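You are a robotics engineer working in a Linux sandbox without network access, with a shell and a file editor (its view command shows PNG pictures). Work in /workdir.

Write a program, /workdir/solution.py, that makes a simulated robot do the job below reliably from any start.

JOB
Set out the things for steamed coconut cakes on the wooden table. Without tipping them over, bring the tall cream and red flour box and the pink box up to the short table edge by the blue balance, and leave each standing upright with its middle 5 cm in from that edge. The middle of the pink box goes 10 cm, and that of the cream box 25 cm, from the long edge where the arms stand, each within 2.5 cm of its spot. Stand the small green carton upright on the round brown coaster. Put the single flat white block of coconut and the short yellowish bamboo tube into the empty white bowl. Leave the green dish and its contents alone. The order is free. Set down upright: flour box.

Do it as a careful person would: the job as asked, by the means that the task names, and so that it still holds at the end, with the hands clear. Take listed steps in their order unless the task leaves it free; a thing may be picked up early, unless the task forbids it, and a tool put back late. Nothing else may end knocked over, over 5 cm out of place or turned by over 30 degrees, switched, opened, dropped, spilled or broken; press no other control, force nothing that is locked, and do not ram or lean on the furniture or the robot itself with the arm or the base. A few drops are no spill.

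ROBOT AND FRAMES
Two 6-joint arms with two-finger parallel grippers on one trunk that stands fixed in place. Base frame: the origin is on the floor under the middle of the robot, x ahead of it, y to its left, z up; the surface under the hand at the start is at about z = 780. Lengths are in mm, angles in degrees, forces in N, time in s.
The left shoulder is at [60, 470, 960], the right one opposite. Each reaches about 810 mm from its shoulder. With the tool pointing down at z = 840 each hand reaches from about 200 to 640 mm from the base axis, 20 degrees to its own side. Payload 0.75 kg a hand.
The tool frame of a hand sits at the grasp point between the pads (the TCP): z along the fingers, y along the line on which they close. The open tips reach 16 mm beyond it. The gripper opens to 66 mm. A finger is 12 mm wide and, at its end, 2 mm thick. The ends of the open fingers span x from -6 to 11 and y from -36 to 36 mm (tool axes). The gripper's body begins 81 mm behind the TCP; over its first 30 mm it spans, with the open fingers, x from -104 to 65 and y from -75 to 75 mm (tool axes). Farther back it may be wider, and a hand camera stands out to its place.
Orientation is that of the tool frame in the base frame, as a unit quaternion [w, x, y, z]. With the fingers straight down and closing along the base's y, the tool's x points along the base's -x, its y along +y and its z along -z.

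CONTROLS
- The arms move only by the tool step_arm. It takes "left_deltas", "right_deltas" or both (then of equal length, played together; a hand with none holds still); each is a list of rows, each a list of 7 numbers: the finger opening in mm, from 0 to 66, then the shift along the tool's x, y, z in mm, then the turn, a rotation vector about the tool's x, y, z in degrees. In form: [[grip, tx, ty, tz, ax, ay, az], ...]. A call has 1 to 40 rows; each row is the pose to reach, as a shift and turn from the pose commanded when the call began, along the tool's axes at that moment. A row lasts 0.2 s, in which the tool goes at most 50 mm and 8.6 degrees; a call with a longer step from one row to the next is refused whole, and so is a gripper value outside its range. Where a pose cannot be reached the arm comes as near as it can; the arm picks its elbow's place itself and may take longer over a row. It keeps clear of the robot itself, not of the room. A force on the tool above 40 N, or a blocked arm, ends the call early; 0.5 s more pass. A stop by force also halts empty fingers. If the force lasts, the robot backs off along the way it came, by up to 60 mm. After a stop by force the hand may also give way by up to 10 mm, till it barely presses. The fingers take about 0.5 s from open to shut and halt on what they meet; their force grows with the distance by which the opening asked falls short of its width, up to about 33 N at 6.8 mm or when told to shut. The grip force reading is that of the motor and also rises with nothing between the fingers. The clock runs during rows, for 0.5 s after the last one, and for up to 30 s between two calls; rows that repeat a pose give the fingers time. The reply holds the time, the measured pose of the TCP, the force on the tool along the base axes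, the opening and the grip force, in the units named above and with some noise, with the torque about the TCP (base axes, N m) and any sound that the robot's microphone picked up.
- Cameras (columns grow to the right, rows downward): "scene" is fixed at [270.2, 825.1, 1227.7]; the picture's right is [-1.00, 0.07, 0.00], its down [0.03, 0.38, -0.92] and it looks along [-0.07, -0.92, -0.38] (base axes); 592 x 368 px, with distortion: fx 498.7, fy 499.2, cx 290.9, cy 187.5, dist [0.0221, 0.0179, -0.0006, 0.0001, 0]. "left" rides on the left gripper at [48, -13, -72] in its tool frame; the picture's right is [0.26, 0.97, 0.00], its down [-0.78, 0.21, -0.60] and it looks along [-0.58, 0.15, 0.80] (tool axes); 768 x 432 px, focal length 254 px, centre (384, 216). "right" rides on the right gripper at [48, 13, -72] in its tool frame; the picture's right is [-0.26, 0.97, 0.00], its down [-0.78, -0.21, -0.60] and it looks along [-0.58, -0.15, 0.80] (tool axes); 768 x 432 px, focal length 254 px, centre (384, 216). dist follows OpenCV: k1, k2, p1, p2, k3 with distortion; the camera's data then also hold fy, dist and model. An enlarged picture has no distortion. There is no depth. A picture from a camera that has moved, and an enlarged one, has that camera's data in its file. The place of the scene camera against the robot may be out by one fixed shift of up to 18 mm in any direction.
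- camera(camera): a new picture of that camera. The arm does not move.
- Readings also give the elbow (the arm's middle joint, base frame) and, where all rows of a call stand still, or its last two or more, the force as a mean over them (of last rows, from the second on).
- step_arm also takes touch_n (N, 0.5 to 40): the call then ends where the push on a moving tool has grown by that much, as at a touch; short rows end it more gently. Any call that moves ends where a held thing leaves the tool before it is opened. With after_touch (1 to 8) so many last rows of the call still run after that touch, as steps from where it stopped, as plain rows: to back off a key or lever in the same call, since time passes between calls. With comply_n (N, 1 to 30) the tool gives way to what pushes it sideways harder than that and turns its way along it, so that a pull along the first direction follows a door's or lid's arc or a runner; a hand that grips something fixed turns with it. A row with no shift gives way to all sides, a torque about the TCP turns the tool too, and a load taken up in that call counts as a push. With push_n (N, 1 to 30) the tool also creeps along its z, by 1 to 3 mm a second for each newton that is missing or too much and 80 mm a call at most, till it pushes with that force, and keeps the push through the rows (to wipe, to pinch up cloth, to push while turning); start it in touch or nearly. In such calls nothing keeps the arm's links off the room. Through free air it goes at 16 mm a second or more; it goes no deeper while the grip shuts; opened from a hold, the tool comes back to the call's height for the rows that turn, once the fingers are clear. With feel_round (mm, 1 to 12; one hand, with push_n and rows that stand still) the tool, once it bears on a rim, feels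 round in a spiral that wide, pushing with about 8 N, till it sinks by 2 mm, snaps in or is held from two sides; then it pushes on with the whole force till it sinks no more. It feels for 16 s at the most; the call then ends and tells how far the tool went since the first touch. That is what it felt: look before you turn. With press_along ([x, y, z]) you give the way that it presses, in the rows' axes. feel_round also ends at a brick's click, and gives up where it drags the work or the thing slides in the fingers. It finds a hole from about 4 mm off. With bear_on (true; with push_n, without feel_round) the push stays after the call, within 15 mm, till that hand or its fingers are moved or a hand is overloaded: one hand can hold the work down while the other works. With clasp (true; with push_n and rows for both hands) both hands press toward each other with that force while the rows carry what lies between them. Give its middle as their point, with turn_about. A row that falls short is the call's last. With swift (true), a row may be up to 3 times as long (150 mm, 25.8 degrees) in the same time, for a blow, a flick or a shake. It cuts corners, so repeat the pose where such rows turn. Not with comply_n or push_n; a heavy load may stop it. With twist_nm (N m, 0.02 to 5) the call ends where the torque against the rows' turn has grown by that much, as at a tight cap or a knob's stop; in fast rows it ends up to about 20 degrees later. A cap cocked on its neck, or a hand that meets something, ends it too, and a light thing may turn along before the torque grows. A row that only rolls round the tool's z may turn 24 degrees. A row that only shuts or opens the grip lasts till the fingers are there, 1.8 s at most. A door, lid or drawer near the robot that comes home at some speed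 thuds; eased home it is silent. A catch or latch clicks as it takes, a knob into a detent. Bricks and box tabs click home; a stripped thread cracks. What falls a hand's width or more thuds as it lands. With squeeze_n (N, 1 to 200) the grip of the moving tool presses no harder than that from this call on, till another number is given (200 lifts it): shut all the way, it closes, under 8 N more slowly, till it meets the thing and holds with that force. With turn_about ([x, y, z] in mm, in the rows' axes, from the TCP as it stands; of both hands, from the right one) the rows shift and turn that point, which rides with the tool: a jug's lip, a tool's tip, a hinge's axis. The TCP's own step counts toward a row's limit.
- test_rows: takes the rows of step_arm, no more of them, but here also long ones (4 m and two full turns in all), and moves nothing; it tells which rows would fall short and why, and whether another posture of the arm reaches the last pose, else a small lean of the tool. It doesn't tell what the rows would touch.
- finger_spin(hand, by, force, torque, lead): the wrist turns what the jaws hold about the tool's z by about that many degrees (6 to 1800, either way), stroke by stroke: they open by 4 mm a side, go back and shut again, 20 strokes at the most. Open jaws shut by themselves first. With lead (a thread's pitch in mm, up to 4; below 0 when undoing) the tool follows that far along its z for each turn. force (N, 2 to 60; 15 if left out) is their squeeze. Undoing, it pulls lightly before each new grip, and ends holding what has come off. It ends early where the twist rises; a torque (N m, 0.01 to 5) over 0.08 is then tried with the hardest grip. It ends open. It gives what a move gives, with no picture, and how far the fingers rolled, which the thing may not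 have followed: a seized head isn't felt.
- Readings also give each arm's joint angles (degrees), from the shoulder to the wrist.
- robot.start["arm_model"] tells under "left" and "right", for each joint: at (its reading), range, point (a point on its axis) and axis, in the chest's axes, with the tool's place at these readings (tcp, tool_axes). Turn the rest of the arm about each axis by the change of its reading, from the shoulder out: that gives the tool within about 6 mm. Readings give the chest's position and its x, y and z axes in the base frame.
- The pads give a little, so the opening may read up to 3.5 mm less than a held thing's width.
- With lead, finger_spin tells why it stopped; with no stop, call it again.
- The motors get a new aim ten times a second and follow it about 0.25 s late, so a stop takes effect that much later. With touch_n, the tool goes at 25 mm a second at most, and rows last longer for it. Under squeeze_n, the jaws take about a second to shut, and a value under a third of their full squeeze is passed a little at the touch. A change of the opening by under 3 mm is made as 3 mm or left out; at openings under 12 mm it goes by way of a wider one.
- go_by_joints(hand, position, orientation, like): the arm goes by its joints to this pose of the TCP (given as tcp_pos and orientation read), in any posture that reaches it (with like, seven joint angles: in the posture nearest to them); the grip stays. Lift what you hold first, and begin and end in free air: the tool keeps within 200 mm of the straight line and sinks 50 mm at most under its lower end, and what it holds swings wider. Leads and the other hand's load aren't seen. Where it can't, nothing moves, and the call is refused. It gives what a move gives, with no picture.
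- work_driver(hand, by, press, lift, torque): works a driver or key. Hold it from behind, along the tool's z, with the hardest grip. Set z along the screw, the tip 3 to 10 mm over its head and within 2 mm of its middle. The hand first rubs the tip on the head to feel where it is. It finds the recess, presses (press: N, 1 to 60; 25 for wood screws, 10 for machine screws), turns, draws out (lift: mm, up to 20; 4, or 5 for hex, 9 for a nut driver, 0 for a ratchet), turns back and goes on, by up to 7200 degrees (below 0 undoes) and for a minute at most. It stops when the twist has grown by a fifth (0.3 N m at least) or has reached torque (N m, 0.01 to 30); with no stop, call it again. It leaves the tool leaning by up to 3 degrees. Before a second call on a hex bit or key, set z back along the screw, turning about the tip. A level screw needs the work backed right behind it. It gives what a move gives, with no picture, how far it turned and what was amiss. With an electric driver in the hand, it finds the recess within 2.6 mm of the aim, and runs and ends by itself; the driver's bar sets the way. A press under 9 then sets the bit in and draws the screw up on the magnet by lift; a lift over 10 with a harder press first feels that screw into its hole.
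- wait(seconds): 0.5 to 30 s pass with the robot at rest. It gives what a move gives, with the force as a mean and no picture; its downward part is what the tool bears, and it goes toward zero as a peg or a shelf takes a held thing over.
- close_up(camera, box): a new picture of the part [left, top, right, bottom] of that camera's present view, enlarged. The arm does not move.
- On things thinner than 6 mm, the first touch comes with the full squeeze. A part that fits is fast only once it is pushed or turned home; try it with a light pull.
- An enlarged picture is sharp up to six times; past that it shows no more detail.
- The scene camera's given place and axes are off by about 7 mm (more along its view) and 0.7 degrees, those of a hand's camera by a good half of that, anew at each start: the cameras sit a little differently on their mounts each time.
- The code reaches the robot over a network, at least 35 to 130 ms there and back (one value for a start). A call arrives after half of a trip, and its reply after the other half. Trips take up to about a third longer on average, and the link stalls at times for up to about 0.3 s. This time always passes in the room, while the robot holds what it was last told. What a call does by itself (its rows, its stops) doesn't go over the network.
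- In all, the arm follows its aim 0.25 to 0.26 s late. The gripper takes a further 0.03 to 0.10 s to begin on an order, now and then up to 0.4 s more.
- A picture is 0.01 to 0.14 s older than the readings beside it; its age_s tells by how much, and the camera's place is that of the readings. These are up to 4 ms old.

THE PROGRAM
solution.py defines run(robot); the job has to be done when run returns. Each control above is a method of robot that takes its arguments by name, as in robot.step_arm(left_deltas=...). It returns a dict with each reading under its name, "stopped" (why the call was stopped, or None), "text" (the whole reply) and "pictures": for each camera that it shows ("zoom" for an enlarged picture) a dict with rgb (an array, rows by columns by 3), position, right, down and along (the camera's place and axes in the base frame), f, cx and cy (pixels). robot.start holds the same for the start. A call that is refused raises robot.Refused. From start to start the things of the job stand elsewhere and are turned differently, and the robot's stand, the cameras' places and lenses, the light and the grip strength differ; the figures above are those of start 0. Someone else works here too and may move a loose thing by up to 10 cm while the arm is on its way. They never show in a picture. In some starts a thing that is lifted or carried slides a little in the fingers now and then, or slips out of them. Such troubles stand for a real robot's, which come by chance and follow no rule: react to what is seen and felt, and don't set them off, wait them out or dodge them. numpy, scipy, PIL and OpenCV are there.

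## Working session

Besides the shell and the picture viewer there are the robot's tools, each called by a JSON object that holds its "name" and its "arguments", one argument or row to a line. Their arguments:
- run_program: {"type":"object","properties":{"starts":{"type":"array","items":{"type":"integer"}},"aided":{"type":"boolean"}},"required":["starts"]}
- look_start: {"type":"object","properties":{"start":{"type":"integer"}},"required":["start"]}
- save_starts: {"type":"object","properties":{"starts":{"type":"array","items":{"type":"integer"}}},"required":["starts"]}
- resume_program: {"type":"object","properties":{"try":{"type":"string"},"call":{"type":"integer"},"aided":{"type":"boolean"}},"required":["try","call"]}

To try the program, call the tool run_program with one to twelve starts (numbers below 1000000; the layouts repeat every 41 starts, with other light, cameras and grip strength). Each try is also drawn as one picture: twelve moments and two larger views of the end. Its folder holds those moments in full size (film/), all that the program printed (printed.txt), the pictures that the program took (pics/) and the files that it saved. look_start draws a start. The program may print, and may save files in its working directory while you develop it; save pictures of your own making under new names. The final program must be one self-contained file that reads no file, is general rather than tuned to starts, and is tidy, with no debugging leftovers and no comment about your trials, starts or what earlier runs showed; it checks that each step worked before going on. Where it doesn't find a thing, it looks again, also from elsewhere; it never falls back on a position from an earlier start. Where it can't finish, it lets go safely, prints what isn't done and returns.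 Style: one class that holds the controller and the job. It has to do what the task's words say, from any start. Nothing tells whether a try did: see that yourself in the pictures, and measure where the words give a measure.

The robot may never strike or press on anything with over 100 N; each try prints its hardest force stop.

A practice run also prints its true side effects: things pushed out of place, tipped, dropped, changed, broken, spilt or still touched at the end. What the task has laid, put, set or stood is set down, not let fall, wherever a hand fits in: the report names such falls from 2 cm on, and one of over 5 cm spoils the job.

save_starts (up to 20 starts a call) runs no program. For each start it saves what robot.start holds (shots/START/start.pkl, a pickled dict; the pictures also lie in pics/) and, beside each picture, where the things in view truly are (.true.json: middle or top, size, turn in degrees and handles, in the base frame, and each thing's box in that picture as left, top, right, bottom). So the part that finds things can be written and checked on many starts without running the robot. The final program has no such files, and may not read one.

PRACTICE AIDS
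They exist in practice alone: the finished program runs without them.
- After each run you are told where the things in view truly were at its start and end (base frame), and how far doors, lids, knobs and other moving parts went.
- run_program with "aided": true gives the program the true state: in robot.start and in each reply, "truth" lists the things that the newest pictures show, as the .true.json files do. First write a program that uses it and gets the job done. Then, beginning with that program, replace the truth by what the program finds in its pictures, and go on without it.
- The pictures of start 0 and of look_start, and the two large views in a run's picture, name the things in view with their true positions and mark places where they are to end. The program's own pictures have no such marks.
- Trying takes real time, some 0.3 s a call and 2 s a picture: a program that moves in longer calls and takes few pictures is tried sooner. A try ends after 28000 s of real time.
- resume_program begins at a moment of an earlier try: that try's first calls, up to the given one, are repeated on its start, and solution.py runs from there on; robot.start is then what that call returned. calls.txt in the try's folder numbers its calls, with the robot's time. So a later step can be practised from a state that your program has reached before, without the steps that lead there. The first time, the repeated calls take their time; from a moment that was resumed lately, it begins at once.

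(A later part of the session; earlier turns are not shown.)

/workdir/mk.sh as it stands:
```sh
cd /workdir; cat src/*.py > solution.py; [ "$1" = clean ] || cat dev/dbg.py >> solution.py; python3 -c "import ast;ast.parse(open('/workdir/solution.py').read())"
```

```bash
cd /workdir && cat src/b_shapes.py; cat dev/dbg.py; cat dev/ev.sh
```

```text
def cuboid(length, width, height, middle=(0, 0, 0)):
    return grid(*[(-0.5, 0.5)] * 3) * [length, width, height] + middle


def lathe(profile, sides=32):
    """Corners of a round body from (radius, height) pairs."""
    angle = np.arange(sides) * 2 * np.pi / sides
    return np.vstack([np.c_[r * np.cos(angle), r * np.sin(angle), np.full(sides, z)] for r, z in profile])


def shape(parts, step, keep=None):
    """Bounding planes, edge samples and inner points of one or more convex parts."""
    planes, samples = [], []
    for corners in parts:
        hull = ConvexHull(corners)
        planes.append(np.unique(hull.equations.round(5) + 0.0, axis=0).astype(np.float32))
        for face, (triangle, neighbours) in enumerate(zip(hull.simplices, hull.neighbors)):
            for k, other in enumerate(neighbours):
                one, two = hull.equations[[face, other], :3]
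                if other > face and one @ two < 0.99999:
                    start, end = corners[np.delete(triangle, k)]
                    count = max(1, round(norm(end - start) / step))
                    samples += [(start + (end - start) * (i + 0.5) / count, (end - start) / count, one, two)
                                for i in range(count)]
    samples = np.array([s for s in samples if keep is None or keep(*s[0])], np.float32)
    point, stretch, one, two = samples.transpose(1, 0, 2)
    return Record(planes=planes, point=point, stretch=stretch, one=one, two=two, sharp=(one * two).sum(1) < 0.7)


def block(size, colour, share):
    """A kind of thing has a telling colour, which fills at least a certain share of its picture."""
    return Record(size=np.array(size, float), round=False, colour=colour, share=share, room=[((0, 0, 0), size)],
                  coarse=shape([cuboid(*size)], size[0] / 4), fine=shape([cuboid(*size)], size[0] / 16))


def vessel(profile, colour, share, sides=32, heap=0):
    width, height = 2 * max(r for r, _ in profile), 2 * profile[-1][1]
    return Record(size=np.array([width, width, height], float), round=True, colour=colour, share=share,
                  room=[((0, 0, heap / 2), (width, height + heap))],
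                  coarse=shape([lathe(profile, 16 + sides // 4)], 25), fine=shape([lathe(profile, sides)], 8))


def fixture(parts, keep, colour, room):
    return Record(size=np.zeros(3), round=True, colour=colour, share=0.5, room=room,
                  coarse=shape(parts, 25, keep), fine=shape(parts, 10, keep))


# In the order in which they are sought. The room that a thing takes is a list of middles and sizes:
# of a box (three numbers) or of a drum (two). The table's origin is its corner by the balance,
# and the room that it takes is the balance's; the steamer's origin is the foot of its axis.
KINDS = {
    'pink box': block((100, 40, 130), 'pink', 0.35),
    'flour box': block((120, 55, 180), 'red on cream', 0.12),
    'carton': block((55, 35, 110), 'green', 0.35),
    'bowl': vessel([(33, -35), (68, 0), (80, 35)], 'white', 0.7),
    'dish': vessel([(70, -15), (85, 15)], 'green', 0.35),
    'tray': vessel([(95, -15), (110, 15)], 'white', 0.3, heap=12),
    'steamer': fixture([cuboid(196, 253, 2, (0, 0, 1)), lathe([(129, 143), (129, 400)], 48)],
                       lambda x, y, z: 1.9 < z < 2.1 and x < 0 or 140 < z < 300, None,
                       [((0, 0, 300), (262, 320)), ((0, 0, 350), (70, 370, 50)), ((0, 0, 75), (120, 194, 150))]),
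    'table': fixture([cuboid(850, 1500, 20, (425, 750, -10))], lambda x, y, z: z > -0.1 and x < 800 and y < 900,
                     'wood', [((520, -250, 0), (640, 410, 260))]),
    'tube': vessel([(20, -35), (20, 35)], 'yellow', 0.4, 24),
    'coconut': block((60, 40, 16), 'white', 0.7),
    'coaster': vessel([(42, -3), (42, 3)], 'wood', 0.8),
}
FIXED = ('table', 'steamer')
STANDING, ON_END, ON_SIDE, FLIPPED = np.eye(3), turned([0, 90, 0]), np.eye(3)[[2, 0, 1]], turned([180, 0, 0])
POSTURES = {'tube': [STANDING, ON_END], 'coconut': [STANDING, FLIPPED, ON_END, ON_SIDE],   # how things may land
            **dict.fromkeys(('pink box', 'flour box', 'carton'), [STANDING, ON_END, ON_SIDE])}
BOWL_FLOOR = 15.0                                      # how high a flat thing lies in it
BOWL_WALL = np.array([(54, -10), (64, 0), (77, 32)])   # radius and height along its upper part
BOWL_MOUTH = np.array([p for p in grid(*[np.arange(-70, 71, 5)] * 2, [35]) if norm(p[:2]) < 70])
ROBOT_ROOM = (0, 0, 634), (352, 1300, 400)

# One finger, from the plane of its tip outward, in tool axes.
FINGER_TIP = np.array([[7.9, 0, 17], [-1.1, 0, 17], [7.9, 0.7, 17], [-1.1, 0.7, 17], [16.5, 3.4, -24.5],
                       [16.7, 17.5, -24.5], [-16.6, 4, -24.5], [-16.6, 17.5, -24.5]])
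FINGER_ROOT = np.array([[x, y, z] for x, z in ((19, -35.5), (24, -42.5), (25, -48.5), (23, -53.5), (20, -57.5),
                                               (20, -69.5), (-22, -69.5), (-26, -49.5), (-17, -24.5), (16, -24.5))
                        for y in (4, 25 if z < -30 else 18)])
FINGERS = {side: Record(tip=shape([FINGER_TIP * [1, side, 1]], 2, lambda x, y, z: z > -22),
                        whole=shape([FINGER_TIP * [1, side, 1], FINGER_ROOT * [1, side, 1]], 100))
           for side in (-1, 1)}

# Balls (x, y, z, radius) that fill a finger and the rest of the hand.
FINGER_BALLS = np.array([(3.5, 1, 13, 4.5), (2.5, 3, 3, 7), (-3, 6, -10, 8), (5, 6, -10, 8), (-8, 10, -25, 10),
                         (8, 10, -25, 10), (-11, 13, -47, 15), (11, 13, -47, 15)])
HAND_BALLS = np.array([(0, y, -80, 22) for y in (-56, -28, 0, 28, 56)] + [(48, y, -76, 13) for y in (-13, 13)]
                      + [(42, 0, -100, 26), (-45, 0, -100, 28), (-80, 0, -98, 30), (0, 0, -115, 42),
                         (0, 0, -158, 42), (0, 0, -200, 44)])


def half_height(name, axes):
    size = KINDS[name].size
    if KINDS[name].round:
        return (size[0] * norm(axes[2, :2]) + size[2] * abs(axes[2, 2])) / 2
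    return abs(axes[2]) @ size / 2


def looks_round(name, axes):
    """Whether a thing is the same from above, however it is turned."""
    return KINDS[name].round and abs(axes[2, 2]) > 0.9


def righting(name, axes):
    """The quarter turn that stands a toppled box or carton up again; no turn for anything else."""
    toppled = name in ('pink box', 'flour box', 'carton') and axes[2, 2] < 0.5
    return turned(90 * toppled * np.cross(axes[:, 2], UP))


def box_distance(points, middle, size):
    """Signed distance to a box or, where the size has two numbers, to a drum."""
    x, y, z = np.moveaxis(points - np.float32(middle), -1, 0)
    beyond = [abs(a) - length / 2 for a, length in zip((x, y, z) if len(size) == 3 else (np.hypot(x, y), z), size)]
    return np.sqrt(sum(np.maximum(b, 0) ** 2 for b in beyond)) + np.minimum(np.max(beyond, 0), 0)


def bowl_distance(points):
    flat = np.stack([norm(points[..., :2]), points[..., 2]], -1)[..., None, :] - BOWL_WALL[:-1]
    wall = np.diff(BOWL_WALL, axis=0)
    return norm(flat - ((flat * wall).sum(-1) / (wall ** 2).sum(1)).clip(0, 1)[..., None] * wall).min(-1) - 3.5


def skin(size, step=28):
    """Points on the edges of a box."""
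    points = grid(*[np.linspace(-0.5, 0.5, int(np.ceil(length / step)) + 1) for length in size])
    return points[(abs(points) == 0.5).sum(1) > 1] * size


# ---------------------------------------------------------------- pictures

CELL = 4            # pixels to a cell of the depth maps
WAYS = 8            # bins of edge direction
FAR = 1e4           # depth where nothing is in the way


def prepared(picture):
    """A picture in the forms that the fits use, with the distance to the next edge of each direction."""
    rgb = picture['rgb'].astype(np.float32)
    lab = cv2.cvtColor(cv2.GaussianBlur(rgb / 255, (0, 0), 0.8), cv2.COLOR_RGB2Lab)
    dx, dy = cv2.Sobel(lab, -1, 1, 0, scale=1 / 8), cv2.Sobel(lab, -1, 0, 1, scale=1 / 8)
    xx, xy, yy = (cv2.GaussianBlur((a * b).sum(2), (0, 0), 0.8) for a, b in ((dx, dx), (dx, dy), (dy, dy)))
    way = np.arctan2(2 * xy, xx - yy) / 2
    strength = np.sqrt(np.hypot(xx - yy, 2 * xy)) * 100
    edges = cv2.Canny(*((strength * f(way)).astype(np.int16) for f in (np.cos, np.sin)), 150, 220, L2gradient=True)
    gaps = [cv2.distanceTransform(1 - ((edges > 0) & (abs(wrapped(way - k * np.pi / WAYS, np.pi)) < 0.36))
                                  .astype(np.uint8), cv2.DIST_L2, 3) for k in range(WAYS)]
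    logs = np.log(cv2.GaussianBlur(rgb, (0, 0), 1) + 8)
    height, width = way.shape
    middle = np.array([picture['cx'], picture['cy']]) - 0.5
    cells = (grid(np.arange(height // CELL), np.arange(width // CELL))[:, ::-1] + 0.5) * CELL - 0.5
    rays = np.c_[(cells - middle) / picture['f'], np.ones(len(cells))].astype(np.float32)
    return Record(lab=lab, gaps=np.array(gaps), tint=logs[..., ::2] - logs[..., 1:2], f=picture['f'], middle=middle,
                  limit=np.array([width, height]) - 1, rays=rays.reshape(height // CELL, width // CELL, 3))


def colours(view, wood):
    """Colour masks, judged against the table's wood so that the camera's cast drops out."""
    red, blue = np.moveaxis(view.tint - wood, -1, 0)
    pink, cream = (red > -0.05) & (blue > 0.33), (red > -0.5) & (blue > 0.07)
    return {'wood': (abs(red) < 0.16) & (abs(blue + red) < 0.2), 'pink': pink, 'green': red < -0.55,
            'red on cream': np.where(red > 0.18, 1, 0.11 * cream) * ~pink,
            'white': (red < -0.12) & (red > -0.5) & (blue > 0.17), 'husk': (abs(red) < 0.11) & (blue > 0.1),
            'yellow': (red < 0.06) & (red > -0.4) & (blue + 1.2 * red < -0.11)}


def colour_mask(view, kind, axes):
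    """Where a picture has the colour of a thing in this posture. The coconut's underside is brown."""
    return view.colours['husk' if kind is KINDS['coconut'] and axes[2, 2] < -0.5 else kind.colour]


def pixels(view, seen):
    """Pixels of points that are given in the camera's axes."""
    return seen[..., :2] / np.maximum(seen[..., 2:], 1) * view.f + view.middle


def indices(view, spots):
    column, row = np.moveaxis(np.rint(spots.clip(0, view.limit)).astype(int), -1, 0)
    return row, column


def depth_map(view, body, place, axes, hollow=False):
    """How far off a body hides what lies behind it: from its near side or, if it is hollow, from its far side."""
    eye = ((view.eye - place) @ axes).astype(np.float32)
    rays = view.rays @ (view.axes.T @ axes).astype(np.float32)
    depth = np.full(rays.shape[:2], FAR, np.float32)
    for planes in body.planes:
        slope = np.tensordot(planes[:, :3], rays, (1, 2))
        reach = -(planes[:, :3] @ eye + planes[:, 3])[:, None, None] / np.where(slope == 0, 1e-9, slope)
        enter, leave = np.where(slope < 0, reach, 0).max(0), np.where(slope >= 0, reach, np.inf).min(0)
        depth = np.minimum(depth, np.where(enter < leave, leave if hollow else enter, FAR))
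    return cv2.erode(depth, np.ones((3, 3)))


def outline(view, body, places, axes, cover=None):
    """The edge samples of a body as a view shows them, for each of several places."""
    rays = body.point - ((view.eye - places) @ axes).astype(np.float32)[..., None, :]
    to_view = (axes.T @ view.axes).astype(np.float32)
    one, two = ((rays * normal).sum(-1) < 0 for normal in (body.one, body.two))
    outward = np.cross(body.stretch, rays)
    outward *= np.sign((outward * (body.one + body.two)).sum(-1, keepdims=True))
    seen, normal = rays @ to_view, (outward @ to_view)[..., :2]
    depth, spots, span = np.maximum(seen[..., 2], 1), pixels(view, seen), norm(normal) + 1e-6
    weight = ((one != two) + 0.4 * (one & two & body.sharp)) * span / norm(rays)
    shown = (depth > 15) & (spots > 3).all(-1) & (spots < view.limit - 3).all(-1)
    if cover is not None:
        row, column = indices(view, spots)
        shown &= cover[row // CELL, column // CELL] > depth - 6
    return Record(seen=seen, spots=spots, normal=normal / span[..., None], scale=view.f / depth,
                  rim=one != two, weight=weight * shown, total=weight.sum(-1))


def edge_hits(view, line, tolerance):
    """How well each sample of an outline meets a picture edge of its own direction."""
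    way = np.rint(np.arctan2(line.normal[..., 1], line.normal[..., 0]) * WAYS / np.pi).astype(int) % WAYS
    return np.exp(-0.5 * (view.gaps[(way, *indices(view, line.spots))] / tolerance) ** 2)


def likeness(view, kind, body, places, axes, cover, slack, tinted=True):
    """For each place: the share of the thing's outline in sight, and how well edges and colour agree with it."""
    line = outline(view, body, places, axes, cover)
    shown, hits = line.weight.sum(-1) + 1e-6, line.weight * edge_hits(view, line, 1.2 + slack * line.scale)
    agreement = hits.sum(-1) / shown
    if tinted and kind.colour:
        mask, weight = colour_mask(view, kind, axes), line.weight * line.rim
        shift = line.normal * (2 + (4 + slack) * line.scale[..., None])
        inner, outer = (mask[indices(view, line.spots + way * shift)] for way in (-1, 1))
        if kind.colour == 'wood':
            agreement = (hits * (0.2 + 0.8 * inner)).sum(-1) / shown
        else:
            inner, outer = ((weight * side).sum(-1) / (weight.sum(-1) + 1e-6) for side in (inner, outer))
            agreement *= (0.3 + 0.7 * np.minimum(1, inner / kind.share)) * (1 - 0.6 * np.maximum(0, outer - 0.3))
    return shown / (line.total + 1e-6), agreement


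def colour_votes(view, kind, feet, axes, cover):
    """For each place on the table: how much of the thing's colour is where it would be, and how little round it."""
    *spans, height = abs(axes) @ kind.size if abs(axes[2, 2]) < 0.9 else kind.size
    inner = grid(*[(-0.3, 0, 0.3)] * 2, (0.1, 0.35, 0.65, 0.9)) * [min(spans), min(spans), height]
    seen = (feet[:, None] + np.r_[inner, lathe([(max(spans) / 2 + 18, height / 2)], 12)] - view.eye) @ view.axes
    spots = pixels(view, seen)
    row, column = indices(view, spots)
    shown = (cover[row // CELL, column // CELL] > seen[..., 2] - 20) & ((spots > 0) & (spots < view.limit)).all(-1)
    hits = colour_mask(view, kind, axes)[row, column] * shown
    return np.minimum(hits[:, :len(inner)].mean(1), kind.share + 0.2) - 0.4 * hits[:, len(inner):].mean(1)


def edge_offsets(view, spots, normals, spread):
    """Distance along each normal to the likeliest edge, and how distinct that edge is."""
    steps = np.arange(-int(3 * spread.max()) - 3, int(3 * spread.max()) + 4)
    across = spots[:, None] + normals[:, None] * steps[:, None]
    profile = sum(cv2.remap(view.lab, (across + side * normals[:, None, ::-1] * [1, -1]).astype(np.float32), None,
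                            cv2.INTER_LINEAR, borderMode=cv2.BORDER_REPLICATE) for side in (-1.5, 0, 1.5)) / 3
    slope = norm(profile[:, 2:] - profile[:, :-2]) / 2
    before, here, after = slope[:, :-2], slope[:, 1:-1], slope[:, 2:]
    distinct = ((here >= before) & (here > after)) * here ** 2 / (here ** 2 + 16)
    best = np.arange(len(spots)), (distinct * np.exp(-0.5 * (steps[2:-2] / (1.5 * spread[:, None])) ** 2)).argmax(1)
    fraction = 0.5 * (before - after)[best] / np.minimum((before - 2 * here + after)[best], -1e-6)
    return steps[2:-2][best[1]] + fraction.clip(-1, 1), distinct[best]


def edge_terms(view, line, blur):
    """For the samples in sight: places, gradients and edge offsets (all in mm), tolerances and weights."""
    shown = line.weight > 0
    seen, normal, scale, weight = line.seen[shown], line.normal[shown], line.scale[shown], line.weight[shown]
    spread = np.minimum(0.6 + blur * scale, 14)
    offset, distinct = edge_offsets(view, line.spots[shown], normal, spread)
    gradient = np.c_[normal, -(normal * seen[:, :2]).sum(1) / seen[:, 2]] @ view.axes.T
    weight = weight * min(1 / 12, 20 / weight.sum()) * distinct
    return view.eye + seen @ view.axes.T, gradient, offset / scale, spread / scale, weight


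def robust_step(slopes, offsets, tolerances, weights, information, pull):
    """One Gauss-Newton step with a prior, in which outliers lose their weight."""
    step = np.zeros(len(pull))
    for _ in range(4):
        weight = weights / (1 + ((offsets - slopes @ step) / (1.2 * tolerances)) ** 2) ** 2 / tolerances ** 2
        total = slopes.T @ (slopes * weight[:, None]) + information
        step = np.linalg.solve(total, slopes.T @ (weight * offsets) + information @ pull)
    return step, total


def camera_mount(picture, views, eye, axes, opening):
    """A hand camera's true place and axes in tool axes. Its grey fingers stand out from the colours of all views."""
    def tips(shift=0):
        for side, finger in FINGERS.items():
            line = outline(view, finger.tip, np.array([0, side * opening / 2, 0]) - shift, np.eye(3))
            line.weight *= line.rim
            yield line

    def contrast(line):
        outer, inner = (chroma[indices(view, line.spots + way * line.normal)] for way in (2.5, -2.5))
        return (line.weight * (outer - inner).clip(0, 8)).sum(-1) / line.total

    chroma = np.mean([norm(view.lab[..., 1:]) for view in views], 0)
    view = prepared({**picture, 'rgb': np.dstack([np.minimum(6 * chroma, 255)] * 3)})
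    view.eye, view.axes = eye, axes
    shifts = grid(np.arange(-13, 14), np.arange(-13, 14), np.arange(-14, 15, 2)) @ axes.T
    score = np.concatenate([sum(map(contrast, tips(part))) for part in np.array_split(shifts, 16)])
    error = np.r_[shifts[score.argmax()], 0, 0, 0]
    for blur in (0.6, 0.6, 0.3, 0.2, 0.2, 0.2):
        view.eye, view.axes = eye + error[:3], turned(error[3:]) @ axes
        terms = [edge_terms(view, line, blur) for line in tips()]
        points, gradient, offsets, tolerances, weights = map(np.concatenate, zip(*terms))
        slopes = -np.c_[gradient, np.radians(np.cross(points - view.eye, gradient))]
        information = np.diag(np.repeat([5.0, 0.4], 3) ** -2)
        error += robust_step(slopes, offsets, tolerances, 2 * weights, information, -error)[0]
    return eye + error[:3], turned(error[3:]) @ axes


def straight_lines(view):
    """Normals of the planes through the camera and the straight edges of the room, with weights."""
    grey = (view.lab[..., 0] * 2.55).clip(0, 255).astype(np.uint8)
    ends = cv2.createLineSegmentDetector().detect(grey)[0].reshape(-1, 2, 2)
    length = norm(ends[:, 0] - ends[:, 1])
    row, column = indices(view, ends.mean(1))
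    keep = (length > 14) & (view.own[row // CELL, column // CELL] == FAR)
    rays = np.dstack([(ends[keep] - view.middle) / view.f, np.ones((keep.sum(), 2))])
    normals = np.cross(rays[:, 0], rays[:, 1])
    return normals / norm(normals)[:, None], np.minimum(length[keep], 100) / 100


# ================= development logging
import time as _time, traceback as _tb, pickle as _pickle
np.set_printoptions(precision=1, suppress=True, linewidth=200)
_TN={'flour box':'rice flour box','pink box':'jelly powder box','carton':'coconut milk carton','bowl':'egg bowl','dish':'tempeh dish','tray':'dumpling tray','tube':'bamboo tube','coconut':'coconut piece','coaster':'coaster'}
import os as _os
_PICK = int.from_bytes(_os.urandom(4), 'little')
SABOTAGE = []
class _Spy:
    def __init__(s, r):
        s.r, s.start, s.Refused, s.clock, s.n, s.truth, s.last = r, r.start, r.Refused, 0, 0, {}, r.start
        s.f = open('log.txt', 'w'); s.tape = []; s.fresh = set()
    def log(s, *a):
        print(f'[{s.n} {s.clock:.0f}]', *a, file=s.f, flush=True)
    def __getattr__(s, k):
        def call(**kw):
            s.n += 1
            out = getattr(s.r, k)(**kw)
            s.clock = out.get('clock', s.clock)
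            s.tape.append((k, kw, {a: (b if a != 'pictures' else {c: {e: f for e, f in d.items() if e != 'rgb'} for c, d in b.items()}) for a, b in out.items()}))
            if k != 'camera': s.last = out
            if k == 'camera' and out.get('truth'):
                t = out['truth']; t = t.get('things', t) if isinstance(t, dict) else t
                s.fresh = set()
                for e in t:
                    if isinstance(e, dict) and 'centre' in e: s.truth[e['name']] = e; s.fresh.add(e['name'])
            if out.get('stopped'): s.log('STOP', out['stopped'])
            for line in out.get('text', '').split('\n'):
                if 'sound' in line.lower() or 'thud' in line: s.log('TEXT', line[:200])
            return out
        return call
class _Dbg(CakeTable):
    pics = 0
    def err(self, n):
        e = self.robot.truth.get(_TN.get(n))
        if not e or _TN[n] not in self.robot.fresh: return ''
        p, a = self.where(n)
        return f"err{p - e['centre']}" + ('' if KINDS[n].round else f"/{wrapped(np.degrees(np.arctan2(a[1, 0], a[0, 0])) - e['yaw'], 180):.0f}") + (f" TILT{e['tilt']}" if e.get('tilt') else '')
    def draw(self, v):
        im = (cv2.cvtColor(v.lab, cv2.COLOR_Lab2BGR) * 255).astype(np.uint8)
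        for n in self.things:
            l = outline(v, KINDS[n].fine, *self.where(n), self.cover(v, n)); h = edge_hits(v, l, 1.2 + .8 * l.scale)
            for u, w, k in zip(l.spots, l.weight, h):
                if w > 0: cv2.circle(im, tuple(np.rint(u).astype(int).tolist()), 1, (255, 255, 0) if k > .5 else (0, 0, 255), -1)
        cv2.putText(im, str(v.n), (5, 25), 0, .8, (0, 255, 255), 2)
        cv2.imwrite(f'o{v.n:03d}.jpg', im)
    def snap(self, arm):
        v = super().snap(arm); v.n = self.robot.n; return v
    def map_table(self, views):
        super().map_table(views)
        self.robot.fresh = set(self.robot.truth)
        for n in self.things: self.robot.log('  map', n, self.where(n)[0], self.err(n), np.round(self.agreement(views, n, *self.where(n)), 2).tolist())
        for v in views: self.draw(v)
    def look(self, arm, watch=None):
        out = super().look(arm, watch); v = arm.view; self.draw(v)
        fits = {n: self.agreement([v], n, *self.where(n), tinted=False) for n in self.things if n not in FIXED}
        held = arm.held and arm.held.name
        self.robot.log('  look', arm.name[0], self.pose(arm), 'res', arm.residual, '|', watch, self.err(watch) if watch in self.things else '',
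                       f'| held {self.err(held)} w{arm.opening:.1f}' if held else '', '|', ' '.join(f'{n[:4]}{s:.1f}:{f:.2f}' for n, (s, f) in fits.items() if s > .15 and (f < .7 or n == watch)), 'MOVED ' + str(out) if out else '')
        return out
    def recheck_hold(self, view):
        h = view.arm.held; super().recheck_hold(view); g = view.arm.held
        if g is not h: self.robot.log('  HOLD', h.name, g.place - h.place, turn_of(g.axes @ h.axes.T))
    def agreement(self, views, name, *a, **k):
        out = super().agreement(views, name, *a, **k)
        if name in self.things and self.things[name].in_bowl and _tb.extract_stack()[-2].name == 'place': self.robot.log('  inbowl', name, np.round(out, 2).tolist())
        return out
    def look_for(self, name, *a):
        self.robot.log('LOOKFOR', name); out = super().look_for(name, *a); self.robot.log('  ->', out, out and self.where(name)[0], out and self.err(name)); return out
    dropped = False
    def drive(self, arm, poses):
        mode = SABOTAGE and SABOTAGE[_PICK % len(SABOTAGE)]
        if mode and not self.dropped and arm.held and arm.held.name == mode[0]:
            poses = np.atleast_2d(poses); b = self.where(BASES[mode[0]])[0]
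            if mode[0] in ('tube', 'coconut'):
                poses = self.spaced([self.pose(arm), *poses], 8)
                hit = np.flatnonzero((norm(poses[:, :2] - b[:2]) < mode[1]) & (poses[:, 2] > 850 + 50 * (mode[0] == 'tube')))
            else: hit = [0] if self.pose(arm)[2] > 880 else []
            if len(hit):
                self.dropped = True; super().drive(arm, poses[:hit[0] + 1][::-2][::-1])
                if mode[0] not in ('tube', 'coconut'): self.follow(arm, [self.pose(arm) + [0, 0, 12, 0, mode[1]]], 15)
                self.robot.log('SABOTAGE', mode, self.pose(arm))
                self.robot.step_arm(**{arm.name + '_deltas': [[66, 0, 0, 0, 0, 0, 0]] * 4 + [[0, 0, 0, 0, 0, 0, 0]] * 4})
                return super().drive(arm, self.pose(arm))
        return super().drive(arm, poses)
    def pick(self, way):
        self.robot.log('PICK', way.name, way.arm.name, way.grasp, '->', way.put, way.base, f'w{way.width} c{way.cost:.0f}'); super().pick(way)
    def set_grip(self, arm, opening, **o):
        super().set_grip(arm, opening, **o); self.robot.log('  grip', opening, '->', arm.opening, self.robot.last[arm.name + '_gripper_force'], self.pose(arm))
    def lower(self, arm, put):
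        try: super().lower(arm, put)
        finally: self.robot.log('  lowered', self.pose(arm) - put, self.robot.last[arm.name + '_force'])
def run(robot):
    global print
    spy = _Spy(robot); import builtins; _pickle.dump(robot.start, open('start.pkl', 'wb'))
    def print(*a, **k):
        if 'file' in k: return builtins.print(*a, **k)
        spy.log('PRINT', *a); builtins.print(*a)
    try:
        c = _Dbg(spy); c.work()
        spy.log('END', {n: c.where(n)[0].round().tolist() for n in c.things}, f'cpu {_time.process_time():.0f}')
    except Exception:
        spy.log('CRASH', _tb.format_exc()); raise
    finally:
        _pickle.dump(spy.tape, open('tape.pkl', 'wb'))
for d in "$@"; do echo "${d#runs/}: $(grep -h -E 'SABO|HOLD|MOVED|LOOKFOR|STOP|PRINT T|PRINT N|CRASH|TEXT|PICK.* None |-> False' $d/log.txt | sed -E 's/^\[([0-9]+) [0-9]+\].*(SABO[^)]*|HOLD [a-z ]+\[[^]]*\]|MOVED.*|LOOKFOR.*|STOP.{40}|PRINT.*|CRASH|TEXT.*|PICK [a-z]+|-> False).*/\1 \2/; s/ +/ /g' | tr '\n' ';' | cut -c1-600) $(grep -h inbowl $d/log.txt | sed -E 's/.*, ([0-9.]+)\]/\1/' | tr '\n' ' ')"; done
```

```bash
cd /workdir && sh mk.sh && awk 'length>120' src/*.py | wc -l && grep -n "^SABOTAGE" solution.py
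```

```text
0
1431:SABOTAGE = []
```

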